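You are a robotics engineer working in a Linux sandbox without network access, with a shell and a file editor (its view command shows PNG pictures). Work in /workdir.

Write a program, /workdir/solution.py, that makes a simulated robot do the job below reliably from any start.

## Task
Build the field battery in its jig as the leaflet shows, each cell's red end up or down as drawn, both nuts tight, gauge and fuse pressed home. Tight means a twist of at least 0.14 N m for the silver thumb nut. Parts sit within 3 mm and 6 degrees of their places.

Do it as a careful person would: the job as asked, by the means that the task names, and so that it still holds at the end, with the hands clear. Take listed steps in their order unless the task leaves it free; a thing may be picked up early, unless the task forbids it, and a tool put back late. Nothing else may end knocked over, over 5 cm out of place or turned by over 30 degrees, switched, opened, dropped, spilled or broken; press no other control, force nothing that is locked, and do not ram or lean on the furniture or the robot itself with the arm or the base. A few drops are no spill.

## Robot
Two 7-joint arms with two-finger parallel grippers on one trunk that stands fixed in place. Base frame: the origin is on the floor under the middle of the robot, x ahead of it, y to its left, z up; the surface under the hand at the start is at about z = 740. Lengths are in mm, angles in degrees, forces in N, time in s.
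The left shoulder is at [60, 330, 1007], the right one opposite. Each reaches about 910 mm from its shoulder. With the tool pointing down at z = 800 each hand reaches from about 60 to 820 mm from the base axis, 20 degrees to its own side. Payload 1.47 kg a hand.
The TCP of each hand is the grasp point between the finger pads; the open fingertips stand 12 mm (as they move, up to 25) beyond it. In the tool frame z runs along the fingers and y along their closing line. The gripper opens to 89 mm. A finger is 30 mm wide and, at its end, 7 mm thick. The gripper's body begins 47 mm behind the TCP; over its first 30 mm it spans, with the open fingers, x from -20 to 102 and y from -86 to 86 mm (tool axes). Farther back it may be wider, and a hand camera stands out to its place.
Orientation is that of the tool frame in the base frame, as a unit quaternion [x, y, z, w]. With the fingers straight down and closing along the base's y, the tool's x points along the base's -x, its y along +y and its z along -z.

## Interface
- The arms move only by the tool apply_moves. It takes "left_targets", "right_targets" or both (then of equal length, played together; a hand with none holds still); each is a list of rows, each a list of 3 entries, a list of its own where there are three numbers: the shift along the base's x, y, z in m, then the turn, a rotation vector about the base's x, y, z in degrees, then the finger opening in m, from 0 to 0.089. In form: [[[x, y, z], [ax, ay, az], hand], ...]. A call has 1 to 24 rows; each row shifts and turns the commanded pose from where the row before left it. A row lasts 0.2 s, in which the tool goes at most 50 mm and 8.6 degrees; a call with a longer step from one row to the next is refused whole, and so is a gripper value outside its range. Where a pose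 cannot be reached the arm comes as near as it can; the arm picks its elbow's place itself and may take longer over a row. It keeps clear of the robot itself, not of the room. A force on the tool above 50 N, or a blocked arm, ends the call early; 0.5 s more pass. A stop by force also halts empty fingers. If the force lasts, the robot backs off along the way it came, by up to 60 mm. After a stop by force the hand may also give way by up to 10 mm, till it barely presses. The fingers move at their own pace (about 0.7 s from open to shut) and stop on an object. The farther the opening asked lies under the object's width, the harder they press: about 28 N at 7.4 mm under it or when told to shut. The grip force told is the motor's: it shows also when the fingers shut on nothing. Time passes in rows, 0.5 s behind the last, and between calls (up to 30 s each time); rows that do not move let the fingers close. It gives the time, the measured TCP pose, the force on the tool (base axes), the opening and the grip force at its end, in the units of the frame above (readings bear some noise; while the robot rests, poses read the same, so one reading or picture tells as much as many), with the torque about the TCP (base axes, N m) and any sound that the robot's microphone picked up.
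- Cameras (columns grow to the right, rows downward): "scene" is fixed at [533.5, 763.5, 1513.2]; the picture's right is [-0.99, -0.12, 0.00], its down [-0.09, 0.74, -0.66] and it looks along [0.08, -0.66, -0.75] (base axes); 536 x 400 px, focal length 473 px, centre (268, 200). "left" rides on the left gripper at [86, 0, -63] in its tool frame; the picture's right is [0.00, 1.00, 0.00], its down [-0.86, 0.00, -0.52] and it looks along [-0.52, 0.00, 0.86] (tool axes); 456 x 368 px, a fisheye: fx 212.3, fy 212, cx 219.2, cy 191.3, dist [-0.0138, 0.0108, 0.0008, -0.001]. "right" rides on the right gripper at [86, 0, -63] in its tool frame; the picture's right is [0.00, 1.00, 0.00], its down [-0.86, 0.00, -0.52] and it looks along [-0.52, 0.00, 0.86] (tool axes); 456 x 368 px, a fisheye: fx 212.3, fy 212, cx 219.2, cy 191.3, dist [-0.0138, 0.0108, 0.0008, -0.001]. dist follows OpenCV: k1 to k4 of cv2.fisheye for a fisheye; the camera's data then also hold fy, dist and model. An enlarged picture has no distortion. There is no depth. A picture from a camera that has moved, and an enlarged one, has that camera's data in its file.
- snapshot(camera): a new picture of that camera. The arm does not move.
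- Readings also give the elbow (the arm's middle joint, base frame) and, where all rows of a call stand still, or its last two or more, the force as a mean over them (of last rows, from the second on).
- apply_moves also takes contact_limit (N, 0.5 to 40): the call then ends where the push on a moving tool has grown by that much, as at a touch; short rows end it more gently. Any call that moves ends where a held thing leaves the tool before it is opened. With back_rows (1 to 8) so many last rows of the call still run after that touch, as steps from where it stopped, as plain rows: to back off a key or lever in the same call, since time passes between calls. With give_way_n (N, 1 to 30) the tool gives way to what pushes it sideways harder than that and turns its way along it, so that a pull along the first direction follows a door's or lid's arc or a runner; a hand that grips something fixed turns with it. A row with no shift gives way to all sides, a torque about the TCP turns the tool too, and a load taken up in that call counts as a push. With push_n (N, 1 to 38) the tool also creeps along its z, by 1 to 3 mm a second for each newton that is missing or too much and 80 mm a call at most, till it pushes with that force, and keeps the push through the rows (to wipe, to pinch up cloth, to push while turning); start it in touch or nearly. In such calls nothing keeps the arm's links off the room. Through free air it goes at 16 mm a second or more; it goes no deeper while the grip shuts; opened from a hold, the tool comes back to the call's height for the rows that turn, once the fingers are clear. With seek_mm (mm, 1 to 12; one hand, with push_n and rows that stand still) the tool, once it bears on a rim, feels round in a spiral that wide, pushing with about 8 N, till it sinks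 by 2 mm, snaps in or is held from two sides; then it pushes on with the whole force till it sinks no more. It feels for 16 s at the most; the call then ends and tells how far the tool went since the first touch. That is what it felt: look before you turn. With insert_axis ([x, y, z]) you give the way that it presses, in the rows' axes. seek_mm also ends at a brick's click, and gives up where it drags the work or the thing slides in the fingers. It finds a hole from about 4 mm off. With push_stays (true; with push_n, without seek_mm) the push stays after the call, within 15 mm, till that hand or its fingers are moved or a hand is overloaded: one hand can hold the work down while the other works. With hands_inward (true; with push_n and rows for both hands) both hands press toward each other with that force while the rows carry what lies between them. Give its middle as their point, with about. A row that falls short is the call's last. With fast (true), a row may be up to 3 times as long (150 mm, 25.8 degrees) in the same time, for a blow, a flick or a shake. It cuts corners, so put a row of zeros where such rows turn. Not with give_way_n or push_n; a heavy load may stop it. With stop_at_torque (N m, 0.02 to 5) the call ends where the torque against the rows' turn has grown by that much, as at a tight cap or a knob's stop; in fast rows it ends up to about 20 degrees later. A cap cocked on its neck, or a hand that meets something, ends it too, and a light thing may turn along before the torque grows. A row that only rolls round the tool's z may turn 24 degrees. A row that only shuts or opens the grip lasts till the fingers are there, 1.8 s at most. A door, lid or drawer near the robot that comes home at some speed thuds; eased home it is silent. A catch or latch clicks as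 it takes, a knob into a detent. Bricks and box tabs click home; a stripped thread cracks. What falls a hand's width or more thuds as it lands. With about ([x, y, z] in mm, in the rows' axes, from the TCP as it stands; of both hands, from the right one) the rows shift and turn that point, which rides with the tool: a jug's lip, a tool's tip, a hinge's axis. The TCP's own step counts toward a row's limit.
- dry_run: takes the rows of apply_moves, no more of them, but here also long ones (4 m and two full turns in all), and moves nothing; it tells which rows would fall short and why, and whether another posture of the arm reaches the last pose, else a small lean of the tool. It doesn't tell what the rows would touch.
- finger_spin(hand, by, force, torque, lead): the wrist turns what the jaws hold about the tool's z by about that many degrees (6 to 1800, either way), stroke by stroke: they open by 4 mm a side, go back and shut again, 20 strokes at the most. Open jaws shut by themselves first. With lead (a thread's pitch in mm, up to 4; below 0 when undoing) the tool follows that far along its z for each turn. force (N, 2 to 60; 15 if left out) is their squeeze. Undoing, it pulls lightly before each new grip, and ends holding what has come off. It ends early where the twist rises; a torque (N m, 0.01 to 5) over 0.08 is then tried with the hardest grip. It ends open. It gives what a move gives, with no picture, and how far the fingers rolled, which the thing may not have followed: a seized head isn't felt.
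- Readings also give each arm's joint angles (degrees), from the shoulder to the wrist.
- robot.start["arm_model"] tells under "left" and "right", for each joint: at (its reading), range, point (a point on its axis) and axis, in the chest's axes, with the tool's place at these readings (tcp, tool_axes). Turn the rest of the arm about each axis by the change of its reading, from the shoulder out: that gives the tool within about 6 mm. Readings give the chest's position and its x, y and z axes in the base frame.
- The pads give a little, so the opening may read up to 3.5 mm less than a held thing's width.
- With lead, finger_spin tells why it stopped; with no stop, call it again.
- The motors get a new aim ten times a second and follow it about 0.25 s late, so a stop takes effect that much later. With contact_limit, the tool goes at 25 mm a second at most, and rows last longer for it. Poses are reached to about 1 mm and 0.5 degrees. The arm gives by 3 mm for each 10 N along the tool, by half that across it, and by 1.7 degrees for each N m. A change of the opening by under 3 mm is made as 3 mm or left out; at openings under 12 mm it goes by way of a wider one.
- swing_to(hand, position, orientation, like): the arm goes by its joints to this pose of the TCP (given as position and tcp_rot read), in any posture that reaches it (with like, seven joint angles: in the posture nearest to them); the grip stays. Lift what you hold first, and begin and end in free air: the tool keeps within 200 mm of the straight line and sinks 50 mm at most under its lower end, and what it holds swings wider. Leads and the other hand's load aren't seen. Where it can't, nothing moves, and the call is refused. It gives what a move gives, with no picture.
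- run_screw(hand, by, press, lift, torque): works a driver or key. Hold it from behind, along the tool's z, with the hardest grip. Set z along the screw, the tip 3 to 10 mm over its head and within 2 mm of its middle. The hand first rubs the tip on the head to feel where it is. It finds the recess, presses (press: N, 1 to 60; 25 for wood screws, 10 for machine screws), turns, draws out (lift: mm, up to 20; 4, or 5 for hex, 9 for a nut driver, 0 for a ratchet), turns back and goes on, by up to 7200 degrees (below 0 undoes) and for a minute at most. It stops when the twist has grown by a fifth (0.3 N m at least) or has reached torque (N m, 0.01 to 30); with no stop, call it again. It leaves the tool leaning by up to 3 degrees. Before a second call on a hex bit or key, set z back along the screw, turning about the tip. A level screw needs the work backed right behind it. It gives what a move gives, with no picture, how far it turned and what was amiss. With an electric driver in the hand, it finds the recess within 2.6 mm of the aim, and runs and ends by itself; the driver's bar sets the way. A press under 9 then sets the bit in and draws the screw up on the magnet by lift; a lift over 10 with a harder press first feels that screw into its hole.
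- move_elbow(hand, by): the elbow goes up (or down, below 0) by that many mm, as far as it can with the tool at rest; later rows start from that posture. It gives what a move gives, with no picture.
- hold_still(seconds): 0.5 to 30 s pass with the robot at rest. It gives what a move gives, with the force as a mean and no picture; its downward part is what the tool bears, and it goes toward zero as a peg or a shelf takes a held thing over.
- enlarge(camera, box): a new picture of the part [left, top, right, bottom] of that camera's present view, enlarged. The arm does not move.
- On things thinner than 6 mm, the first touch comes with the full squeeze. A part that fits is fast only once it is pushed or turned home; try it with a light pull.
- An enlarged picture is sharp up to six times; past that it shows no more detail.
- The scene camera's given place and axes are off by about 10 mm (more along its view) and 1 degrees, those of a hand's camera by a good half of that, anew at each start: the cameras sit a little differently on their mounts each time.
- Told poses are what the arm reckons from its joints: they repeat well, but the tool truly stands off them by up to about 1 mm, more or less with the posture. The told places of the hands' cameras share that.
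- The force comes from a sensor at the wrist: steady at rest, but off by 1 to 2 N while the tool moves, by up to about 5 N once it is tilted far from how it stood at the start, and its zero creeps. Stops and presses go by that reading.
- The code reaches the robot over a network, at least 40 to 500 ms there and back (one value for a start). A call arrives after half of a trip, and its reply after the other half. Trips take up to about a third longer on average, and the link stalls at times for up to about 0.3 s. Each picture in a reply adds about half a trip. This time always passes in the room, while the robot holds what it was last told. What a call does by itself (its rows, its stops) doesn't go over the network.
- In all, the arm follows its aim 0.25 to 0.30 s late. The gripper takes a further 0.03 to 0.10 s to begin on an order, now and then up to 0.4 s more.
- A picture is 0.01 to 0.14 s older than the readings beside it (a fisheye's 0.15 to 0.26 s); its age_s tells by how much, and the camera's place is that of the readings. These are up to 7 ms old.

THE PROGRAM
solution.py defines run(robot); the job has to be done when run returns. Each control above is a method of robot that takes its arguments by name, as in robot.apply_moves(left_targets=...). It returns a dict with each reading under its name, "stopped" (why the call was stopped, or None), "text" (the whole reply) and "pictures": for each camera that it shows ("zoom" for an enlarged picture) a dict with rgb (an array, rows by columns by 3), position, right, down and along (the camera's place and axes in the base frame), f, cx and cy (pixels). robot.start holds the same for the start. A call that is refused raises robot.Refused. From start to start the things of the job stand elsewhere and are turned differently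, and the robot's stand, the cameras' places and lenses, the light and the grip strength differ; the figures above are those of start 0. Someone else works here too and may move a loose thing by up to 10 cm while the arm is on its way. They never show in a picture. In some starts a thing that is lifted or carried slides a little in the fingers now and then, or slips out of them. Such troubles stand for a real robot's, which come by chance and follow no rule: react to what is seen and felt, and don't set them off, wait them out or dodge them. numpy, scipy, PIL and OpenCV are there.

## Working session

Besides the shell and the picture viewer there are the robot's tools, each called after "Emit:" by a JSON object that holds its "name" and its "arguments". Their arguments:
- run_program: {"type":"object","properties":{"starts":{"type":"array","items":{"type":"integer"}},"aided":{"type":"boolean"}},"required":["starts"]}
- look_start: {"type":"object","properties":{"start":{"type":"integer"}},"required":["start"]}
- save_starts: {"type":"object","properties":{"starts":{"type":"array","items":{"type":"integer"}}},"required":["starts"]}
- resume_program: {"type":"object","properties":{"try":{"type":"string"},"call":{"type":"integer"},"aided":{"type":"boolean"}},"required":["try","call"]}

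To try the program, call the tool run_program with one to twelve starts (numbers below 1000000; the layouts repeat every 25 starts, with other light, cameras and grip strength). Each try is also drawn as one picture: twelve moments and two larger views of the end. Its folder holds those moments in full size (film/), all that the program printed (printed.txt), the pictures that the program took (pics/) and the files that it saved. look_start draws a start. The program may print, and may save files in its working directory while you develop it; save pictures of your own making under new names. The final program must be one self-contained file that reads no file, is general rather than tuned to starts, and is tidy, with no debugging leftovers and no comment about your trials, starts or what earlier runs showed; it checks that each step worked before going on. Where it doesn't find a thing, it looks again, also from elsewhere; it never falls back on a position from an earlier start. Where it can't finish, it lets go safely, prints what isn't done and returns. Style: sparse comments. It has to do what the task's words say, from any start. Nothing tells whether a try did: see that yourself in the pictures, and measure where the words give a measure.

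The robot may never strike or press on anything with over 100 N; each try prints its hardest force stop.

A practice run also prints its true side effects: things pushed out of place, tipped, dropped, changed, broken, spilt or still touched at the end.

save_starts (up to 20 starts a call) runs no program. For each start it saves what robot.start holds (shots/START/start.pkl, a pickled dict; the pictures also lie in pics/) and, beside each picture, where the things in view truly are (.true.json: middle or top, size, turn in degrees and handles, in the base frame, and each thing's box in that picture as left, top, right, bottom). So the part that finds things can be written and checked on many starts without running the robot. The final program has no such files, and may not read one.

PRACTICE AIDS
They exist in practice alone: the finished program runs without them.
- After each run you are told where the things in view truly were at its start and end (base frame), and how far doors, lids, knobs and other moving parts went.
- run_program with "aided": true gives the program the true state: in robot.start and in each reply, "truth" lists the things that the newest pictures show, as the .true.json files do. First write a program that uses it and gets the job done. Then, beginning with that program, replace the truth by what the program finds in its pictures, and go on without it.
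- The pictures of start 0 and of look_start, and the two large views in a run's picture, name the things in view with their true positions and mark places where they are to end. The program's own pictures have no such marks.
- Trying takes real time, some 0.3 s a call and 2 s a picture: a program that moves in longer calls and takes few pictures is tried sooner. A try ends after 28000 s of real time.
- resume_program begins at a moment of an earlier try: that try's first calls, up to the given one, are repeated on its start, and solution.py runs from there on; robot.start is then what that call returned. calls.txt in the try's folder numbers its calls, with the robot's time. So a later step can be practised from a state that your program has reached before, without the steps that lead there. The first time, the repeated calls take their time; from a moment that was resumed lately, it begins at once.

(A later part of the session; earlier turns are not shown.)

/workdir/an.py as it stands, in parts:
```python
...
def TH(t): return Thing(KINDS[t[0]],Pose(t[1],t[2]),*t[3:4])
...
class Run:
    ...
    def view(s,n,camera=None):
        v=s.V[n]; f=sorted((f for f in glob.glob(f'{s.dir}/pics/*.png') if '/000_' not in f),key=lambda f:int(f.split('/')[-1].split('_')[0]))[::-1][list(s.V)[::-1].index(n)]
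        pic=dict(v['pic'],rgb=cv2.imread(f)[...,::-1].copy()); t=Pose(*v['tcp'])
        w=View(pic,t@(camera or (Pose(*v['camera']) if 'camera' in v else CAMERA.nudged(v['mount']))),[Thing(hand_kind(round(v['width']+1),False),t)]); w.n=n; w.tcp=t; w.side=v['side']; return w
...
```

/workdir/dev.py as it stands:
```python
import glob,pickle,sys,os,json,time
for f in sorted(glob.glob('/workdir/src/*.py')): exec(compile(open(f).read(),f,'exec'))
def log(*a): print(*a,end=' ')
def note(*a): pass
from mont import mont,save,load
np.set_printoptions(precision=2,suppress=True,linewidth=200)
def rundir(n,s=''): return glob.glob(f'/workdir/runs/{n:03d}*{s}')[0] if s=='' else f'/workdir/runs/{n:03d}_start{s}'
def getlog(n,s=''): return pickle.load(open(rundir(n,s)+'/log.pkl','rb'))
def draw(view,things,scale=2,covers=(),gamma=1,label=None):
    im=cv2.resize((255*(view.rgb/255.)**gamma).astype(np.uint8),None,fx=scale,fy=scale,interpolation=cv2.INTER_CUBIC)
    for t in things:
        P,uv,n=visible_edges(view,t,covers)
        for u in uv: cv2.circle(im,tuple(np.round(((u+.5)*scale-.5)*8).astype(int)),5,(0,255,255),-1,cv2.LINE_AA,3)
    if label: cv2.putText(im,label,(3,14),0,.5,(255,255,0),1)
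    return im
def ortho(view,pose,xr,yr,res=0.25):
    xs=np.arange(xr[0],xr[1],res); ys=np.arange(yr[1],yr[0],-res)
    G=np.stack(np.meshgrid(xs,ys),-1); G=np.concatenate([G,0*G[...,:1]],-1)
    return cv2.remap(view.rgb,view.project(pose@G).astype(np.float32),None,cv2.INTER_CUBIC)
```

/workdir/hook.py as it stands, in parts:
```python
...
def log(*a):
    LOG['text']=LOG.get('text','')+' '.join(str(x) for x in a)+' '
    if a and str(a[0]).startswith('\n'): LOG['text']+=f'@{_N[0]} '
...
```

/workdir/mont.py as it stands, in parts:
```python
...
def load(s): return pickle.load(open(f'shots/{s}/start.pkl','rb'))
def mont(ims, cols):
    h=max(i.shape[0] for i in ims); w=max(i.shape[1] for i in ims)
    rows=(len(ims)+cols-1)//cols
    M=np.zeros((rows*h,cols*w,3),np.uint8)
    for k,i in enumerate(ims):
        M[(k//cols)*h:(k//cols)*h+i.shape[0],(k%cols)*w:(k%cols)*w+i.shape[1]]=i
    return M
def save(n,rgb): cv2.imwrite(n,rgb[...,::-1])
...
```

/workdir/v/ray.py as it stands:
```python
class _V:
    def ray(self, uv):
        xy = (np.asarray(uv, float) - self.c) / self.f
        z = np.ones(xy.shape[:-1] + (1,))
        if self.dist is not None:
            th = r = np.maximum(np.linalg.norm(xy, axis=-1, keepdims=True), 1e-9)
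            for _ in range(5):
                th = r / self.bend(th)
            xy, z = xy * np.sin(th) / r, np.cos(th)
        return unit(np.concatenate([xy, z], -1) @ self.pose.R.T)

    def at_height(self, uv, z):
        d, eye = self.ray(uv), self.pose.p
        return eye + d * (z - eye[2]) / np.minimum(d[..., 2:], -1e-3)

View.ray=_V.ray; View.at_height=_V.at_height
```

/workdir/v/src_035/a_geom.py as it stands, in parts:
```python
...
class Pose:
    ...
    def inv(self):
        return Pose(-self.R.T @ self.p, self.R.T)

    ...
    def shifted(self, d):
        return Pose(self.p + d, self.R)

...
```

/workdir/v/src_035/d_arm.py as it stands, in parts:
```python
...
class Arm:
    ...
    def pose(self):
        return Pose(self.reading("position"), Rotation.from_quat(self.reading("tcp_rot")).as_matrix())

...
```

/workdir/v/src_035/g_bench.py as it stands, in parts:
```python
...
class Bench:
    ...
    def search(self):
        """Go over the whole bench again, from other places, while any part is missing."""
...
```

Emit:
{"name": "run_program", "arguments": {"starts": [100,103,104,105,107,108,111,113,114,118,119,120]}}

```text
start 100: the program ran to its end; ended at 1572 s after 825 calls; force stops 0; side effects: none; picture: runs/035_start100/film.png
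truly, at the start (base frame, mm): lithium cell middle [728.0, 320.0, 772.0], turned -81.0 degrees; lithium cell middle [597.0, 223.0, 772.0], turned -92.0 degrees; lithium cell middle [616.0, 334.0, 778.0], turned -103.0 degrees; lithium cell middle [635.0, 460.0, 772.0], turned 95.0 degrees; lithium cell middle [745.0, 393.0, 772.0], turned 82.0 degrees; lithium cell middle [704.0, 415.0, 772.0], turned 4.0 degrees; lithium cell middle [864.0, 378.0, 772.0], turned 31.0 degrees; lithium cell middle [644.0, 279.0, 778.0], turned -103.0 degrees; orange frame middle [573.0, 91.0, 749.0], turned 88.0 degrees; red contact block middle [580.0, -56.0, 747.0], turned -78.0 degrees; blue contact block middle [560.0, -175.0, 747.0], turned -167.0 degrees; black contact block middle [386.0, -144.0, 747.0], turned 109.0 degrees; pack lid middle [478.0, 65.0, 749.0], turned -104.0 degrees; silver thumb nut middle [657.0, 218.0, 746.0], turned 39.0 degrees; silver thumb nut middle [604.0, 417.0, 746.0], turned -116.0 degrees; pack fuse middle [494.0, -72.0, 743.0], turned -104.0 degrees
truly, at the end (base frame, mm): lithium cell middle [718.0, 58.0, 780.0], turned -126.0 degrees; lithium cell middle [726.0, 94.0, 780.0], turned -178.0 degrees; lithium cell middle [689.0, 65.0, 780.0], turned 66.0 degrees; lithium cell middle [704.0, 135.0, 780.0], turned 67.0 degrees; lithium cell middle [710.0, 23.0, 780.0], turned 135.0 degrees; lithium cell middle [680.0, 30.0, 780.0], turned -161.0 degrees; lithium cell middle [697.0, 100.0, 780.0], turned -118.0 degrees; orange frame middle [708.0, 79.0, 809.0], turned 77.0 degrees; red contact block middle [720.0, 132.0, 820.0], turned -103.0 degrees; blue contact block middle [708.0, 79.0, 820.0], turned -103.0 degrees; black contact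 block middle [695.0, 27.0, 820.0], turned 77.0 degrees; pack lid middle [708.0, 79.0, 836.0], turned -103.0 degrees; silver thumb nut middle [688.0, -5.0, 843.0], turned 13.0 degrees; silver thumb nut middle [726.0, 163.0, 843.0], turned 147.0 degrees; pack fuse middle [715.0, 114.0, 848.0], turned 77.0 degrees; charge gauge module middle [703.0, 58.0, 848.0], turned -102.0 degrees
DONE

start 103: the program ran to its end; ended at 1474 s after 852 calls; force stops 0; side effects: none; picture: runs/035_start103/film.png
truly, at the start (base frame, mm): lithium cell middle [545.0, 346.0, 772.0], turned -102.0 degrees; lithium cell middle [641.0, 318.0, 772.0], turned -140.0 degrees; lithium cell middle [618.0, 230.0, 778.0], turned -100.0 degrees; lithium cell middle [736.0, 189.0, 772.0], turned -173.0 degrees; lithium cell middle [845.0, 282.0, 772.0], turned -129.0 degrees; lithium cell middle [482.0, 188.0, 772.0], turned 83.0 degrees; lithium cell middle [697.0, 328.0, 772.0], turned -17.0 degrees; lithium cell middle [649.0, 175.0, 778.0], turned -100.0 degrees; orange frame middle [585.0, 7.0, 749.0], turned -103.0 degrees; red contact block middle [610.0, -139.0, 747.0], turned 9.0 degrees; blue contact block middle [542.0, -237.0, 747.0], turned 55.0 degrees; black contact block middle [451.0, -141.0, 747.0], turned -27.0 degrees; pack lid middle [509.0, 38.0, 749.0], turned -95.0 degrees; silver thumb nut middle [712.0, 147.0, 746.0], turned -160.0 degrees; silver thumb nut middle [792.0, 291.0, 746.0], turned 25.0 degrees; pack fuse middle [423.0, -240.0, 743.0], turned 78.0 degrees
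truly, at the end (base frame, mm): lithium cell middle [705.0, 36.0, 780.0], turned -117.0 degrees; lithium cell middle [711.0, -77.0, 780.0], turned -78.0 degrees; lithium cell middle [697.0, 0.0, 780.0], turned -100.0 degrees; lithium cell middle [719.0, -41.0, 780.0], turned 172.0 degrees; lithium cell middle [680.0, -69.0, 780.0], turned 28.0 degrees; lithium cell middle [735.0, 29.0, 780.0], turned 83.0 degrees; lithium cell middle [688.0, -35.0, 780.0], turned -31.0 degrees; lithium cell middle [726.0, -6.0, 780.0], turned -70.0 degrees; orange frame middle [708.0, -20.0, 809.0], turned -103.0 degrees; red contact block middle [720.0, 32.0, 820.0], turned 77.0 degrees; blue contact block middle [708.0, -20.0, 820.0], turned 77.0 degrees; black contact block middle [696.0, -72.0, 820.0], turned 77.0 degrees; pack lid middle [708.0, -20.0, 836.0], turned -103.0 degrees; silver thumb nut middle [726.0, 64.0, 843.0], turned 156.0 degrees; silver thumb nut middle [689.0, -104.0, 843.0], turned 7.0 degrees; pack fuse middle [716.0, 15.0, 848.0], turned 77.0 degrees
DONE

start 104: the program ran to its end; ended at 1516 s after 844 calls; force stops 0; side effects: none; picture: runs/035_start104/film.png
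truly, at the start (base frame, mm): lithium cell middle [566.0, 305.0, 772.0], turned 35.0 degrees; lithium cell middle [746.0, 159.0, 772.0], turned 44.0 degrees; lithium cell middle [616.0, 234.0, 778.0], turned -90.0 degrees; lithium cell middle [740.0, 310.0, 772.0], turned -146.0 degrees; lithium cell middle [517.0, 284.0, 772.0], turned 113.0 degrees; lithium cell middle [456.0, -105.0, 772.0], turned 24.0 degrees; lithium cell middle [607.0, 134.0, 772.0], turned -96.0 degrees; lithium cell middle [656.0, 186.0, 778.0], turned -90.0 degrees; orange frame middle [585.0, 6.0, 749.0], turned -103.0 degrees; red contact block middle [675.0, 121.0, 747.0], turned 80.0 degrees; blue contact block middle [472.0, -294.0, 747.0], turned 75.0 degrees; black contact block middle [457.0, -179.0, 747.0], turned 10.0 degrees; pack lid middle [497.0, 26.0, 749.0], turned -103.0 degrees; silver thumb nut middle [736.0, 253.0, 746.0], turned 87.0 degrees; silver thumb nut middle [824.0, 222.0, 746.0], turned -3.0 degrees; pack fuse middle [557.0, -242.0, 743.0], turned -55.0 degrees
truly, at the end (base frame, mm): lithium cell middle [711.0, -77.0, 780.0], turned 105.0 degrees; lithium cell middle [704.0, 35.0, 780.0], turned 43.0 degrees; lithium cell middle [696.0, 0.0, 780.0], turned -90.0 degrees; lithium cell middle [688.0, -35.0, 780.0], turned -158.0 degrees; lithium cell middle [680.0, -70.0, 780.0], turned -78.0 degrees; lithium cell middle [735.0, 29.0, 780.0], turned 39.0 degrees; lithium cell middle [719.0, -42.0, 780.0], turned -111.0 degrees; lithium cell middle [727.0, -7.0, 780.0], turned -60.0 degrees; orange frame middle [707.0, -20.0, 809.0], turned -103.0 degrees; red contact block middle [719.0, 32.0, 820.0], turned 77.0 degrees; blue contact block middle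 [708.0, -20.0, 820.0], turned 77.0 degrees; black contact block middle [696.0, -73.0, 820.0], turned 77.0 degrees; pack lid middle [707.0, -21.0, 836.0], turned -103.0 degrees; silver thumb nut middle [726.0, 63.0, 843.0], turned 21.0 degrees; silver thumb nut middle [688.0, -105.0, 843.0], turned -5.0 degrees; pack fuse middle [715.0, 14.0, 848.0], turned 77.0 degrees
DONE

start 105: the program ran to its end; ended at 1497 s after 889 calls; force stops 0; side effects: none; picture: runs/035_start105/film.png
truly, at the start (base frame, mm): lithium cell middle [905.0, 195.0, 772.0], turned -48.0 degrees; lithium cell middle [678.0, 327.0, 772.0], turned 154.0 degrees; lithium cell middle [615.0, 248.0, 778.0], turned -93.0 degrees; lithium cell middle [485.0, 231.0, 772.0], turned -49.0 degrees; lithium cell middle [559.0, 365.0, 772.0], turned -160.0 degrees; lithium cell middle [721.0, 215.0, 772.0], turned -127.0 degrees; lithium cell middle [642.0, 130.0, 772.0], turned 33.0 degrees; lithium cell middle [653.0, 199.0, 778.0], turned -93.0 degrees; orange frame middle [570.0, 12.0, 749.0], turned -87.0 degrees; red contact block middle [434.0, -187.0, 747.0], turned 99.0 degrees; blue contact block middle [552.0, -177.0, 747.0], turned 68.0 degrees; black contact block middle [436.0, -262.0, 747.0], turned -84.0 degrees; pack lid middle [497.0, 26.0, 749.0], turned -103.0 degrees; silver thumb nut middle [820.0, 237.0, 746.0], turned -17.0 degrees; silver thumb nut middle [721.0, 317.0, 746.0], turned -49.0 degrees; pack fuse middle [622.0, -123.0, 743.0], turned 128.0 degrees
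truly, at the end (base frame, mm): lithium cell middle [680.0, -70.0, 780.0], turned -112.0 degrees; lithium cell middle [688.0, -35.0, 780.0], turned 139.0 degrees; lithium cell middle [696.0, 0.0, 780.0], turned -91.0 degrees; lithium cell middle [734.0, 29.0, 780.0], turned -49.0 degrees; lithium cell middle [704.0, 35.0, 780.0], turned -175.0 degrees; lithium cell middle [711.0, -77.0, 780.0], turned -108.0 degrees; lithium cell middle [718.0, -42.0, 780.0], turned 34.0 degrees; lithium cell middle [727.0, -6.0, 780.0], turned -63.0 degrees; orange frame middle [707.0, -21.0, 809.0], turned -102.0 degrees; red contact block middle [719.0, 32.0, 820.0], turned 78.0 degrees; blue contact block middle [708.0, -21.0, 820.0], turned 78.0 degrees; black contact block middle [695.0, -74.0, 820.0], turned -103.0 degrees; pack lid middle [708.0, -21.0, 836.0], turned -103.0 degrees; silver thumb nut middle [689.0, -105.0, 843.0], turned -30.0 degrees; silver thumb nut middle [726.0, 63.0, 843.0], turned -147.0 degrees; pack fuse middle [716.0, 14.0, 848.0], turned 76.0 degrees
DONE

start 107: the program ran to its end; ended at 1438 s after 797 calls; force stops 0; side effects: none; picture: runs/035_start107/film.png
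truly, at the start (base frame, mm): lithium cell middle [562.0, 158.0, 772.0], turned -65.0 degrees; lithium cell middle [681.0, 140.0, 772.0], turned -24.0 degrees; lithium cell middle [575.0, 88.0, 778.0], turned -102.0 degrees; lithium cell middle [617.0, -25.0, 772.0], turned 24.0 degrees; lithium cell middle [683.0, 70.0, 772.0], turned -12.0 degrees; lithium cell middle [508.0, 199.0, 772.0], turned 170.0 degrees; lithium cell middle [783.0, 124.0, 772.0], turned 65.0 degrees; lithium cell middle [604.0, 32.0, 778.0], turned -102.0 degrees; orange frame middle [539.0, -145.0, 749.0], turned -103.0 degrees; red contact block middle [509.0, -296.0, 747.0], turned -167.0 degrees; blue contact block middle [485.0, -397.0, 747.0], turned -46.0 degrees; black contact block middle [433.0, -305.0, 747.0], turned 134.0 degrees; pack lid middle [453.0, -143.0, 749.0], turned -98.0 degrees; silver thumb nut middle [669.0, 12.0, 746.0], turned -145.0 degrees; silver thumb nut middle [789.0, 64.0, 746.0], turned -128.0 degrees; pack fuse middle [366.0, -246.0, 743.0], turned 87.0 degrees
truly, at the end (base frame, mm): lithium cell middle [668.0, -192.0, 780.0], turned -93.0 degrees; lithium cell middle [660.0, -227.0, 780.0], turned 44.0 degrees; lithium cell middle [646.0, -150.0, 780.0], turned -147.0 degrees; lithium cell middle [684.0, -121.0, 780.0], turned 69.0 degrees; lithium cell middle [638.0, -185.0, 780.0], turned -57.0 degrees; lithium cell middle [654.0, -115.0, 780.0], turned 110.0 degrees; lithium cell middle [630.0, -220.0, 780.0], turned 166.0 degrees; lithium cell middle [676.0, -157.0, 780.0], turned -72.0 degrees; orange frame middle [658.0, -171.0, 809.0], turned -103.0 degrees; red contact block middle [670.0, -118.0, 820.0], turned -103.0 degrees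; blue contact block middle [658.0, -171.0, 820.0], turned 77.0 degrees; black contact block middle [646.0, -223.0, 820.0], turned -103.0 degrees; pack lid middle [658.0, -171.0, 836.0], turned -103.0 degrees; silver thumb nut middle [676.0, -87.0, 843.0], turned 131.0 degrees; silver thumb nut middle [639.0, -255.0, 843.0], turned -159.0 degrees; pack fuse middle [665.0, -136.0, 848.0], turned 77.0 degrees
DONE

start 108: the program ran to its end; ended at 1637 s after 898 calls; force stops 0; side effects: none; picture: runs/035_start108/film.png
truly, at the start (base frame, mm): lithium cell middle [494.0, 140.0, 772.0], turned -6.0 degrees; lithium cell middle [636.0, 254.0, 772.0], turned 88.0 degrees; lithium cell middle [613.0, 185.0, 778.0], turned -99.0 degrees; lithium cell middle [594.0, 95.0, 772.0], turned 123.0 degrees; lithium cell middle [605.0, 291.0, 772.0], turned 113.0 degrees; lithium cell middle [738.0, 144.0, 772.0], turned 143.0 degrees; lithium cell middle [675.0, 256.0, 772.0], turned -80.0 degrees; lithium cell middle [645.0, 131.0, 778.0], turned -99.0 degrees; orange frame middle [587.0, -43.0, 749.0], turned -98.0 degrees; red contact block middle [472.0, -176.0, 747.0], turned -62.0 degrees; blue contact block middle [499.0, -267.0, 747.0], turned 107.0 degrees; black contact block middle [411.0, -252.0, 747.0], turned 160.0 degrees; pack lid middle [497.0, -24.0, 749.0], turned -103.0 degrees; silver thumb nut middle [822.0, 180.0, 746.0], turned -23.0 degrees; silver thumb nut middle [587.0, -189.0, 746.0], turned 80.0 degrees; pack fuse middle [587.0, -267.0, 743.0], turned 105.0 degrees
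truly, at the end (base frame, mm): lithium cell middle [696.0, -49.0, 780.0], turned 26.0 degrees; lithium cell middle [718.0, -92.0, 780.0], turned 58.0 degrees; lithium cell middle [680.0, -120.0, 780.0], turned 160.0 degrees; lithium cell middle [734.0, -21.0, 780.0], turned 123.0 degrees; lithium cell middle [711.0, -126.0, 780.0], turned -36.0 degrees; lithium cell middle [704.0, -14.0, 780.0], turned 146.0 degrees; lithium cell middle [688.0, -85.0, 780.0], turned -80.0 degrees; lithium cell middle [726.0, -56.0, 780.0], turned -69.0 degrees; orange frame middle [707.0, -70.0, 809.0], turned -102.0 degrees; red contact block middle [719.0, -17.0, 820.0], turned -102.0 degrees; blue contact block middle [708.0, -70.0, 820.0], turned -103.0 degrees; black contact block middle [696.0, -123.0, 820.0], turned -103.0 degrees; pack lid middle [707.0, -71.0, 836.0], turned -103.0 degrees; silver thumb nut middle [688.0, -154.0, 843.0], turned -69.0 degrees; silver thumb nut middle [726.0, 13.0, 843.0], turned 96.0 degrees; pack fuse middle [715.0, -36.0, 848.0], turned 77.0 degrees
DONE

start 111: the program ran to its end; ended at 1539 s after 827 calls; force stops 0; side effects: none; picture: runs/035_start111/film.png
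truly, at the start (base frame, mm): lithium cell middle [569.0, 30.0, 772.0], turned -93.0 degrees; lithium cell middle [482.0, 115.0, 772.0], turned 44.0 degrees; lithium cell middle [616.0, 134.0, 778.0], turned -103.0 degrees; lithium cell middle [746.0, 141.0, 772.0], turned 161.0 degrees; lithium cell middle [640.0, 215.0, 772.0], turned 152.0 degrees; lithium cell middle [415.0, -162.0, 772.0], turned 64.0 degrees; lithium cell middle [704.0, 263.0, 772.0], turned 78.0 degrees; lithium cell middle [644.0, 79.0, 778.0], turned -103.0 degrees; orange frame middle [585.0, -93.0, 749.0], turned -103.0 degrees; red contact block middle [451.0, -255.0, 747.0], turned -14.0 degrees; blue contact block middle [525.0, -241.0, 747.0], turned -13.0 degrees; black contact block middle [449.0, -340.0, 747.0], turned -80.0 degrees; pack lid middle [499.0, -77.0, 749.0], turned -100.0 degrees; silver thumb nut middle [544.0, 249.0, 746.0], turned 21.0 degrees; silver thumb nut middle [478.0, 72.0, 746.0], turned -101.0 degrees; pack fuse middle [508.0, -339.0, 743.0], turned 140.0 degrees
truly, at the end (base frame, mm): lithium cell middle [704.0, -65.0, 780.0], turned -137.0 degrees; lithium cell middle [734.0, -72.0, 780.0], turned 29.0 degrees; lithium cell middle [696.0, -100.0, 780.0], turned -162.0 degrees; lithium cell middle [680.0, -170.0, 780.0], turned 69.0 degrees; lithium cell middle [689.0, -135.0, 780.0], turned 153.0 degrees; lithium cell middle [719.0, -142.0, 780.0], turned 49.0 degrees; lithium cell middle [711.0, -177.0, 780.0], turned 1.0 degrees; lithium cell middle [726.0, -106.0, 780.0], turned -73.0 degrees; orange frame middle [708.0, -120.0, 809.0], turned -103.0 degrees; red contact block middle [720.0, -68.0, 820.0], turned 77.0 degrees; blue contact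 block middle [708.0, -120.0, 820.0], turned 77.0 degrees; black contact block middle [696.0, -173.0, 820.0], turned -103.0 degrees; pack lid middle [708.0, -121.0, 836.0], turned -103.0 degrees; silver thumb nut middle [688.0, -205.0, 843.0], turned -24.0 degrees; silver thumb nut middle [726.0, -37.0, 843.0], turned -176.0 degrees; pack fuse middle [715.0, -86.0, 848.0], turned 77.0 degrees
solution.py:833: RuntimeWarning: invalid value encountered in divide
  return cv2.filter2D(image, -1, mask.astype(np.float32) / mask.sum(), borderType=cv2.BORDER_CONSTANT)
DONE

start 113: the program ran to its end; ended at 1551 s after 942 calls; force stops 0; side effects: none; picture: runs/035_start113/film.png
truly, at the start (base frame, mm): lithium cell middle [683.0, 122.0, 772.0], turned 180.0 degrees; lithium cell middle [703.0, 360.0, 772.0], turned 55.0 degrees; lithium cell middle [608.0, 247.0, 778.0], turned -101.0 degrees; lithium cell middle [745.0, 126.0, 772.0], turned 34.0 degrees; lithium cell middle [728.0, 202.0, 772.0], turned 101.0 degrees; lithium cell middle [919.0, 227.0, 772.0], turned -98.0 degrees; lithium cell middle [737.0, 316.0, 772.0], turned 163.0 degrees; lithium cell middle [638.0, 192.0, 778.0], turned -101.0 degrees; orange frame middle [579.0, 32.0, 749.0], turned -91.0 degrees; red contact block middle [598.0, -139.0, 747.0], turned -66.0 degrees; blue contact block middle [537.0, -233.0, 747.0], turned -68.0 degrees; black contact block middle [419.0, -233.0, 747.0], turned 131.0 degrees; pack lid middle [504.0, 4.0, 749.0], turned -98.0 degrees; silver thumb nut middle [716.0, 163.0, 746.0], turned 176.0 degrees; silver thumb nut middle [810.0, 235.0, 746.0], turned -124.0 degrees; pack fuse middle [535.0, -163.0, 743.0], turned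 -39.0 degrees
truly, at the end (base frame, mm): lithium cell middle [735.0, 29.0, 780.0], turned -166.0 degrees; lithium cell middle [704.0, 35.0, 780.0], turned 40.0 degrees; lithium cell middle [697.0, 0.0, 780.0], turned -101.0 degrees; lithium cell middle [711.0, -77.0, 780.0], turned 50.0 degrees; lithium cell middle [719.0, -41.0, 780.0], turned 87.0 degrees; lithium cell middle [681.0, -70.0, 780.0], turned -66.0 degrees; lithium cell middle [688.0, -35.0, 780.0], turned 153.0 degrees; lithium cell middle [727.0, -6.0, 780.0], turned -70.0 degrees; orange frame middle [708.0, -20.0, 809.0], turned -103.0 degrees; red contact block middle [719.0, 32.0, 820.0], turned -102.0 degrees; blue contact block middle [708.0, -20.0, 820.0], turned 77.0 degrees; black contact block middle [696.0, -73.0, 820.0], turned -103.0 degrees; pack lid middle [708.0, -21.0, 836.0], turned -103.0 degrees; silver thumb nut middle [726.0, 63.0, 843.0], turned 108.0 degrees; silver thumb nut middle [689.0, -104.0, 843.0], turned -122.0 degrees; pack fuse middle [716.0, 15.0, 848.0], turned 77.0 degrees
DONE

start 114: the program ran to its end; ended at 1656 s after 889 calls; force stops 0; side effects: none; picture: runs/035_start114/film.png
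truly, at the start (base frame, mm): lithium cell middle [704.0, 202.0, 772.0], turned -157.0 degrees; lithium cell middle [588.0, 311.0, 772.0], turned -134.0 degrees; lithium cell middle [616.0, 234.0, 778.0], turned -103.0 degrees; lithium cell middle [731.0, 143.0, 772.0], turned 175.0 degrees; lithium cell middle [637.0, 123.0, 772.0], turned 68.0 degrees; lithium cell middle [883.0, 194.0, 772.0], turned -26.0 degrees; lithium cell middle [734.0, 248.0, 772.0], turned 114.0 degrees; lithium cell middle [644.0, 179.0, 778.0], turned -103.0 degrees; orange frame middle [586.0, -10.0, 749.0], turned -98.0 degrees; red contact block middle [588.0, -152.0, 747.0], turned 37.0 degrees; blue contact block middle [473.0, -249.0, 747.0], turned 155.0 degrees; black contact block middle [460.0, -143.0, 747.0], turned 169.0 degrees; pack lid middle [465.0, 19.0, 749.0], turned -107.0 degrees; silver thumb nut middle [613.0, 368.0, 746.0], turned 156.0 degrees; silver thumb nut middle [857.0, 300.0, 746.0], turned 123.0 degrees; pack fuse middle [755.0, -221.0, 743.0], turned 15.0 degrees
truly, at the end (base frame, mm): lithium cell middle [704.0, 34.0, 780.0], turned -159.0 degrees; lithium cell middle [689.0, -36.0, 780.0], turned -149.0 degrees; lithium cell middle [696.0, -1.0, 780.0], turned -103.0 degrees; lithium cell middle [719.0, -42.0, 780.0], turned 160.0 degrees; lithium cell middle [734.0, 28.0, 780.0], turned 83.0 degrees; lithium cell middle [680.0, -71.0, 780.0], turned -134.0 degrees; lithium cell middle [711.0, -78.0, 780.0], turned 10.0 degrees; lithium cell middle [726.0, -7.0, 780.0], turned -73.0 degrees; orange frame middle [708.0, -22.0, 809.0], turned -103.0 degrees; red contact block middle [720.0, 31.0, 820.0], turned 77.0 degrees; blue contact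 block middle [708.0, -22.0, 820.0], turned -103.0 degrees; black contact block middle [696.0, -74.0, 820.0], turned -103.0 degrees; pack lid middle [708.0, -22.0, 836.0], turned -103.0 degrees; silver thumb nut middle [726.0, 62.0, 843.0], turned 68.0 degrees; silver thumb nut middle [688.0, -105.0, 843.0], turned 71.0 degrees; pack fuse middle [715.0, 13.0, 848.0], turned 78.0 degrees
DONE

start 118: the program ran to its end; ended at 1442 s after 825 calls; force stops 0; side effects: none; picture: runs/035_start118/film.png
truly, at the start (base frame, mm): lithium cell middle [826.0, 83.0, 772.0], turned -44.0 degrees; lithium cell middle [602.0, 160.0, 772.0], turned -141.0 degrees; lithium cell middle [557.0, 74.0, 778.0], turned -96.0 degrees; lithium cell middle [633.0, -9.0, 772.0], turned -82.0 degrees; lithium cell middle [562.0, 229.0, 772.0], turned 64.0 degrees; lithium cell middle [663.0, 91.0, 772.0], turned -167.0 degrees; lithium cell middle [790.0, 167.0, 772.0], turned -97.0 degrees; lithium cell middle [592.0, 22.0, 778.0], turned -96.0 degrees; orange frame middle [532.0, -137.0, 749.0], turned -100.0 degrees; red contact block middle [488.0, -276.0, 747.0], turned -116.0 degrees; blue contact block middle [488.0, -373.0, 747.0], turned 139.0 degrees; black contact block middle [365.0, -343.0, 747.0], turned 179.0 degrees; pack lid middle [447.0, -124.0, 749.0], turned -103.0 degrees; silver thumb nut middle [712.0, 178.0, 746.0], turned -61.0 degrees; silver thumb nut middle [678.0, 13.0, 746.0], turned -40.0 degrees; pack fuse middle [554.0, -272.0, 743.0], turned -175.0 degrees
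truly, at the end (base frame, mm): lithium cell middle [630.0, -220.0, 780.0], turned -131.0 degrees; lithium cell middle [669.0, -191.0, 780.0], turned -156.0 degrees; lithium cell middle [646.0, -150.0, 780.0], turned -111.0 degrees; lithium cell middle [685.0, -121.0, 780.0], turned -22.0 degrees; lithium cell middle [639.0, -185.0, 780.0], turned 4.0 degrees; lithium cell middle [654.0, -115.0, 780.0], turned 148.0 degrees; lithium cell middle [661.0, -227.0, 780.0], turned 71.0 degrees; lithium cell middle [677.0, -156.0, 780.0], turned -66.0 degrees; orange frame middle [657.0, -170.0, 809.0], turned -103.0 degrees; red contact block middle [670.0, -117.0, 820.0], turned -103.0 degrees; blue contact block middle [658.0, -170.0, 820.0], turned -103.0 degrees; black contact block middle [646.0, -223.0, 820.0], turned -103.0 degrees; pack lid middle [658.0, -171.0, 836.0], turned -103.0 degrees; silver thumb nut middle [639.0, -255.0, 843.0], turned -103.0 degrees; silver thumb nut middle [676.0, -87.0, 843.0], turned -85.0 degrees; pack fuse middle [666.0, -136.0, 848.0], turned 76.0 degrees
DONE

start 119: the program ran to its end; ended at 1509 s after 818 calls; force stops 0; side effects: none; picture: runs/035_start119/film.png
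truly, at the start (base frame, mm): lithium cell middle [767.0, 64.0, 772.0], turned 94.0 degrees; lithium cell middle [662.0, 28.0, 772.0], turned 86.0 degrees; lithium cell middle [566.0, 84.0, 778.0], turned -103.0 degrees; lithium cell middle [646.0, 206.0, 772.0], turned -53.0 degrees; lithium cell middle [566.0, -12.0, 772.0], turned -145.0 degrees; lithium cell middle [629.0, -25.0, 772.0], turned 24.0 degrees; lithium cell middle [545.0, 146.0, 772.0], turned 68.0 degrees; lithium cell middle [594.0, 29.0, 778.0], turned -103.0 degrees; orange frame middle [537.0, -204.0, 749.0], turned -93.0 degrees; red contact block middle [384.0, -309.0, 747.0], turned 121.0 degrees; blue contact block middle [448.0, -389.0, 747.0], turned -129.0 degrees; black contact block middle [723.0, -502.0, 747.0], turned -102.0 degrees; pack lid middle [447.0, -136.0, 749.0], turned -98.0 degrees; silver thumb nut middle [814.0, 26.0, 746.0], turned 73.0 degrees; silver thumb nut middle [715.0, 106.0, 746.0], turned -100.0 degrees; pack fuse middle [608.0, -316.0, 743.0], turned -123.0 degrees
truly, at the end (base frame, mm): lithium cell middle [630.0, -220.0, 780.0], turned 106.0 degrees; lithium cell middle [639.0, -185.0, 780.0], turned 41.0 degrees; lithium cell middle [646.0, -150.0, 780.0], turned -147.0 degrees; lithium cell middle [661.0, -227.0, 780.0], turned 73.0 degrees; lithium cell middle [684.0, -122.0, 780.0], turned -100.0 degrees; lithium cell middle [654.0, -115.0, 780.0], turned -6.0 degrees; lithium cell middle [668.0, -192.0, 780.0], turned 39.0 degrees; lithium cell middle [677.0, -157.0, 780.0], turned -73.0 degrees; orange frame middle [657.0, -171.0, 809.0], turned -103.0 degrees; red contact block middle [669.0, -118.0, 820.0], turned 77.0 degrees; blue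 contact block middle [658.0, -171.0, 820.0], turned -103.0 degrees; black contact block middle [646.0, -223.0, 820.0], turned 77.0 degrees; pack lid middle [658.0, -171.0, 836.0], turned -103.0 degrees; silver thumb nut middle [639.0, -255.0, 843.0], turned 40.0 degrees; silver thumb nut middle [676.0, -87.0, 843.0], turned 170.0 degrees; pack fuse middle [666.0, -136.0, 848.0], turned 77.0 degrees
DONE

start 120: the program ran to its end; ended at 1690 s after 902 calls; force stops 0; side effects: none; picture: runs/035_start120/film.png
truly, at the start (base frame, mm): lithium cell middle [574.0, 272.0, 772.0], turned 5.0 degrees; lithium cell middle [697.0, 350.0, 772.0], turned -24.0 degrees; lithium cell middle [605.0, 222.0, 778.0], turned -86.0 degrees; lithium cell middle [775.0, 275.0, 772.0], turned 94.0 degrees; lithium cell middle [867.0, 194.0, 772.0], turned 161.0 degrees; lithium cell middle [734.0, 251.0, 772.0], turned 96.0 degrees; lithium cell middle [560.0, -136.0, 772.0], turned 70.0 degrees; lithium cell middle [648.0, 177.0, 778.0], turned -86.0 degrees; orange frame middle [585.0, 2.0, 749.0], turned -100.0 degrees; red contact block middle [474.0, -143.0, 747.0], turned -94.0 degrees; blue contact block middle [494.0, -214.0, 747.0], turned -4.0 degrees; black contact block middle [412.0, -228.0, 747.0], turned 152.0 degrees; pack lid middle [498.0, 14.0, 749.0], turned -96.0 degrees; silver thumb nut middle [793.0, 179.0, 746.0], turned -25.0 degrees; silver thumb nut middle [717.0, 158.0, 746.0], turned -155.0 degrees; pack fuse middle [699.0, -267.0, 747.0], turned -22.0 degrees
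truly, at the end (base frame, mm): lithium cell middle [718.0, -42.0, 780.0], turned -11.0 degrees; lithium cell middle [704.0, 35.0, 780.0], turned -40.0 degrees; lithium cell middle [726.0, -7.0, 780.0], turned -56.0 degrees; lithium cell middle [688.0, -35.0, 780.0], turned 79.0 degrees; lithium cell middle [680.0, -70.0, 780.0], turned 54.0 degrees; lithium cell middle [710.0, -77.0, 780.0], turned 29.0 degrees; lithium cell middle [734.0, 29.0, 780.0], turned 99.0 degrees; lithium cell middle [696.0, 0.0, 780.0], turned -87.0 degrees; orange frame middle [707.0, -21.0, 809.0], turned -102.0 degrees; red contact block middle [719.0, 32.0, 820.0], turned -102.0 degrees; blue contact block middle [708.0, -21.0, 820.0], turned 77.0 degrees; black contact block middle [696.0, -74.0, 820.0], turned -103.0 degrees; pack lid middle [708.0, -21.0, 836.0], turned -103.0 degrees; silver thumb nut middle [688.0, -105.0, 843.0], turned -34.0 degrees; silver thumb nut middle [726.0, 63.0, 843.0], turned 130.0 degrees; pack fuse middle [715.0, 15.0, 848.0], turned 77.0 degrees
DONE
```

```bash
cd /workdir; cat > t56.py <<'EOF'
import glob,pickle,re,sys
for d in sorted(glob.glob(f'runs/{int(sys.argv[1]):03d}_*')):
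    L=pickle.load(open(d+'/log.pkl','rb')); T=L['text']
    print(d[-3:], 'wrung',re.findall(r'wrung \d+ (\d\.\d\d)',T), end=' ')
    for line in T.split('\n'):
        if (line.startswith('pick gauge') or line.startswith('pick fuse')) and 'put down' not in line:
            m=re.search(r'((?:-?\d+\.\d:-?\d+/\d+ )+)',line)
            if m:
                q=re.findall(r'(-?\d+\.\d):(-?\d+)/(\d+)',m.group(1)); print(line.split()[1][0]+f"{float(q[-1][0])-4:.1f}:{max(int(x[1]) for x in q)}",end=' ')
    print('seek',T.count('SEEK'),'slid',T.count('SLID'),'ref',T.count('REFUSED'),T.count('NOSWING'),'wall',round(L['marks'][-1]['wall']/60))
    for line in T.split('\n'):
        if line.startswith(('TROUBLE','search','press')): print('     ',line[:150])
EOF
python t56.py 35; cat t46.py | head -30
```

```text
100 wrung ['0.24', '0.20', '0.23'] g-0.3:20 f-4.8:19 seek 0 slid 1 ref 0 1 wall 60
103 wrung ['0.18', '0.20', '0.26', '0.22'] g-0.6:20 f-4.0:18 seek 0 slid 1 ref 0 0 wall 59
104 wrung ['0.20', '0.27', '0.23'] g0.1:19 f-4.2:18 seek 4 slid 2 ref 0 0 wall 60
105 wrung ['0.18', '0.23', '0.20', '0.21'] g-0.8:19 f-0.7:19 seek 2 slid 0 ref 0 0 wall 58
107 wrung ['0.22', '0.27', '0.23'] g0.0:20 f-1.6:20 seek 2 slid 0 ref 0 0 wall 58
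108 wrung ['0.23', '0.24', '0.21'] g0.1:20 f-1.2:19 seek 1 slid 1 ref 0 0 wall 63
      TROUBLE the cell slipped out of the fingers @126 cel2.10 astray [1.31 1.22 1.21] (False, [-87.0, -97.0, 9.0]) 
      TROUBLE the cell lies the other way round @192 
      TROUBLE the cell slipped out of the fingers @234 cel2.22 astray [1.36 1.32 1.32] (False, [-85.0, -58.0, 9.0]) 
111 wrung ['0.15', '0.22', '0.25', '0.20'] g-1.4:20 f-1.3:19 seek 2 slid 2 ref 0 0 wall 63
      TROUBLE the black block does not show between the fingers @391 bla2.30 astray [1.34 1.04 1.03] (False, [191.0, -202.0, 7.0]) 
113 wrung ['0.13', '0.21', '0.23', '0.22'] g3.4:20 g-0.4:19 f-1.2:20 seek 1 slid 6 ref 2 2 wall 63
      TROUBLE the gauge does not go into its place @830 put down NOSWING m0.64 SLID 0.82 [ 2.1 -0.  -2. ] [-0. -1.  0.] end 1.4 
114 wrung ['0.16', '0.22', '0.24', '0.21'] g0.0:19 f-1.2:20 seek 0 slid 3 ref 0 0 wall 60
      TROUBLE the gauge slipped out of the fingers @762 astray [] None gau1.81 astray [1.47 1.19 1.17] (False, [256.0, -220.0, 9.0]) 
118 wrung ['0.20', '0.26', '0.20'] g-4.2:15 f-1.1:19 seek 1 slid 1 ref 0 0 wall 61
      TROUBLE the gauge is not as it was @705 gau2.21 astray [1.46 1.28 1.28] (False, [149.0, 6.0, 9.0]) 
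119 wrung ['0.21', '0.24', '0.20'] g-0.1:20 f-0.9:19 seek 2 slid 0 ref 0 0 wall 61
120 wrung ['0.14', '0.22', '0.25', '0.22'] g0.1:20 f-5.0:19 seek 2 slid 1 ref 0 0 wall 63
      TROUBLE the fuse is not as it was @814 fus1.87 astray [1.4 1.4 1.4] (True, [243.0, 46.0, 8.0]) 
import glob,pickle,re,collections,numpy as np
for d in sorted(glob.glob('/workdir/runs/028_*')+glob.glob('/workdir/runs/031*')):
    L=pickle.load(open(d+'/log.pkl','rb')); out=[]
    for c in L['calls']:
        r=c.get('reply',{})
        if 'refused' in c: out.append(f"REF{c['n']}")
        if 'out of reach' in r.get('text',''): out.append(f"short{c['n']}")
        if 'leant' in r.get('text',''): out.append(f"LEANT{c['n']}")
        if r.get('stopped') and 'above' in r['stopped']: out.append(f"STOP{c['n']}")
    fl={s:[c['n'] for c in L['calls'] if c.get('reply',{}).get(s+'_joint angles',[0]*7)[5]<0] for s in('left','right')}
    def spans(v):
        o=[]
        for n in v:
            if o and n-o[-1][1]<4: o[-1][1]=n
            else: o.append([n,n])
        return o
    print(d[-11:],' '.join(out)[:150],{s[0]:spans(v) for s,v in fl.items() if v})
```

View /workdir/runs/035_start113/film.png

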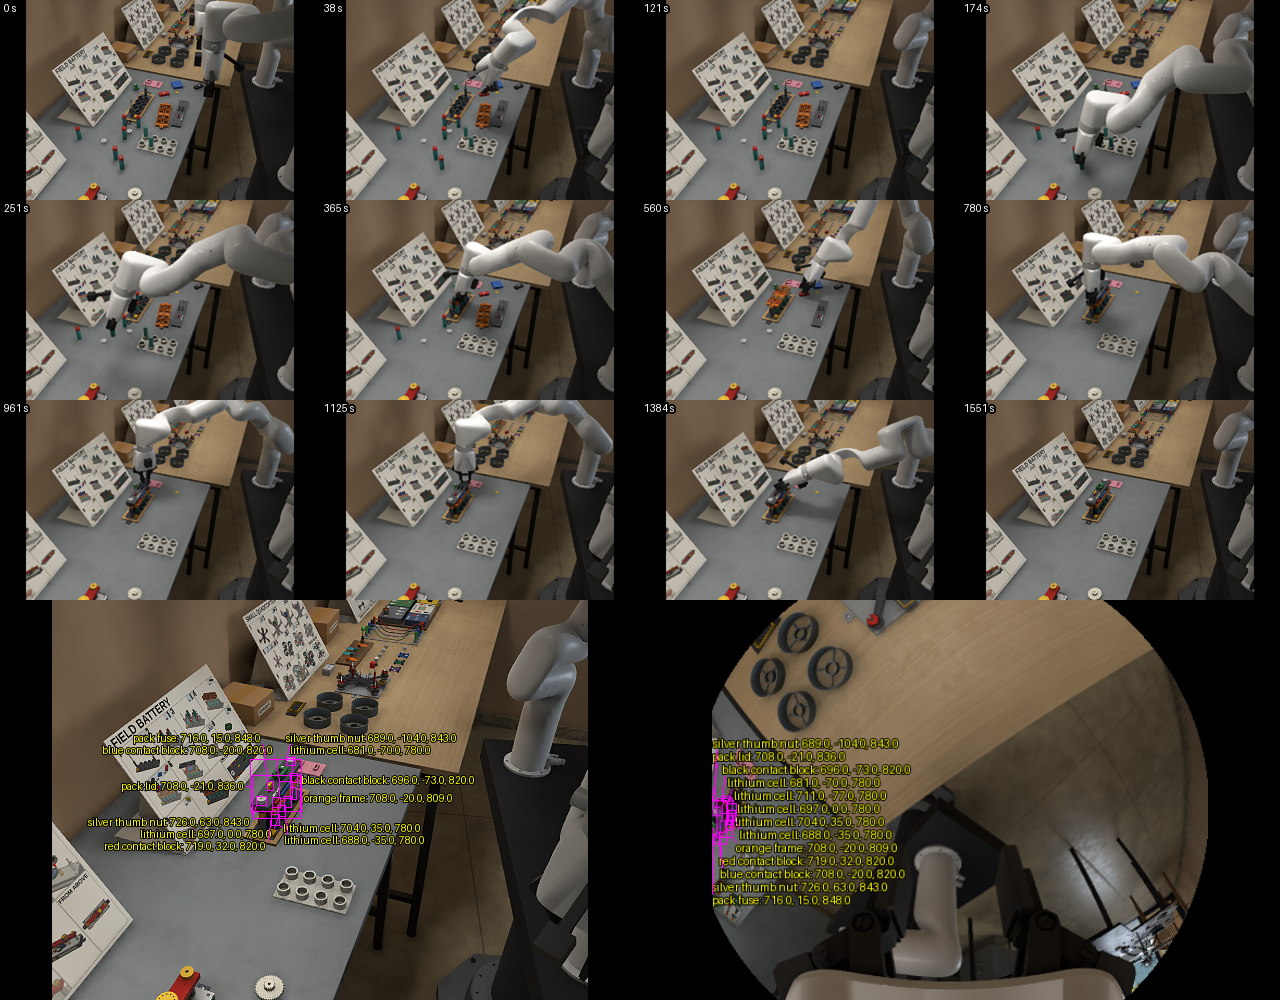

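```bash
cd /workdir && cat > t57.py <<'EOF'
from an import *
import re
ims=[];ims2=[]
for d in sorted(glob.glob(f'runs/{int(sys.argv[1]):03d}_*')):
    s=int(d.split('start')[-1]); r=Run(int(sys.argv[1]),s); J=Pose(*r.marks[0]['state']['frame'])
    a,b=[[m['n'] for m in r.marks if m['tag']==t][0] for t in('step9','step10')]
    jig=TH(r.marks[0]['state']['fixed'][0])
    ns=[f['views'][0] for f in r.fits if f['after'][0]=='jig' and a<f['at']<b]
    v=r.view(ns[0]); im=ortho(v,jig.pose.shifted(Z*73),(-105,105),(-45,45),0.5); cv2.putText(im,str(s),(3,14),0,.5,(255,255,0),1); ims.append((255*(im/255.)**.75).astype(np.uint8))
    v=r.view(list(r.V)[-2]); im=cv2.resize(draw(v,[],1,gamma=.7),(300,300)); cv2.putText(im,str(s),(3,14),0,.5,(255,255,0),1); ims2.append(im)
    g=[f for f in r.fits if f['after'][0]=='gauge'][-2:]
    print(s,[( (jig.pose.inv@TH(f['after']).pose).p.round(1).tolist()) for f in g][:1],r.log['text'][-26:],[c['n'] for c in r.calls.values() if 'leant' in c.get('reply',{}).get('text','')],'clicks',sum('click' in c.get('reply',{}).get('text','') for c in r.calls.values()))
save('v/z.png',mont(ims,3)); save('v/y.png',mont(ims2,4))
EOF
python t57.py 35
```

```text
100 [[21.4, -2.2, 116.7]] 3 s0.95 s0.97 s0.96 s0.93  [] clicks 0
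103 [[20.4, -1.1, 116.7]] 2 s0.96 s0.91 s0.88 s0.90  [] clicks 0
104 [[23.9, 1.4, 116.7]] 4 s0.96 s0.95 s0.90 s0.93  [] clicks 0
105 [[20.7, -2.8, 116.7]] 9 s0.93 s0.93 s0.98 s0.93  [] clicks 0
107 [[25.2, 0.5, 116.7]] 4 s0.96 s0.96 s0.98 s0.94  [] clicks 0
108 [[24.6, 1.3, 116.7]] 8 s0.95 s0.96 s0.98 s0.93  [] clicks 0
111 [[21.8, -1.2, 116.7]] 7 s0.95 s0.95 s0.97 s0.93  [] clicks 0
113 [[20.8, -2.9, 116.7]] 9 s0.93 s0.93 s0.98 s0.93  [] clicks 0
114 [[22.4, -2.8, 116.7]] 6 s0.96 s0.96 s0.98 s0.94  [] clicks 0
118 [[23.3, -0.8, 116.7]] 4 s0.96 s0.96 s0.96 s0.93  [] clicks 0
119 [[22.2, -3.6, 116.7]] 5 s0.96 s0.94 s0.98 s0.93  [] clicks 0
120 [[24.0, 0.8, 116.7]] 9 s0.97 s0.95 s0.95 s0.93  [] clicks 0
```

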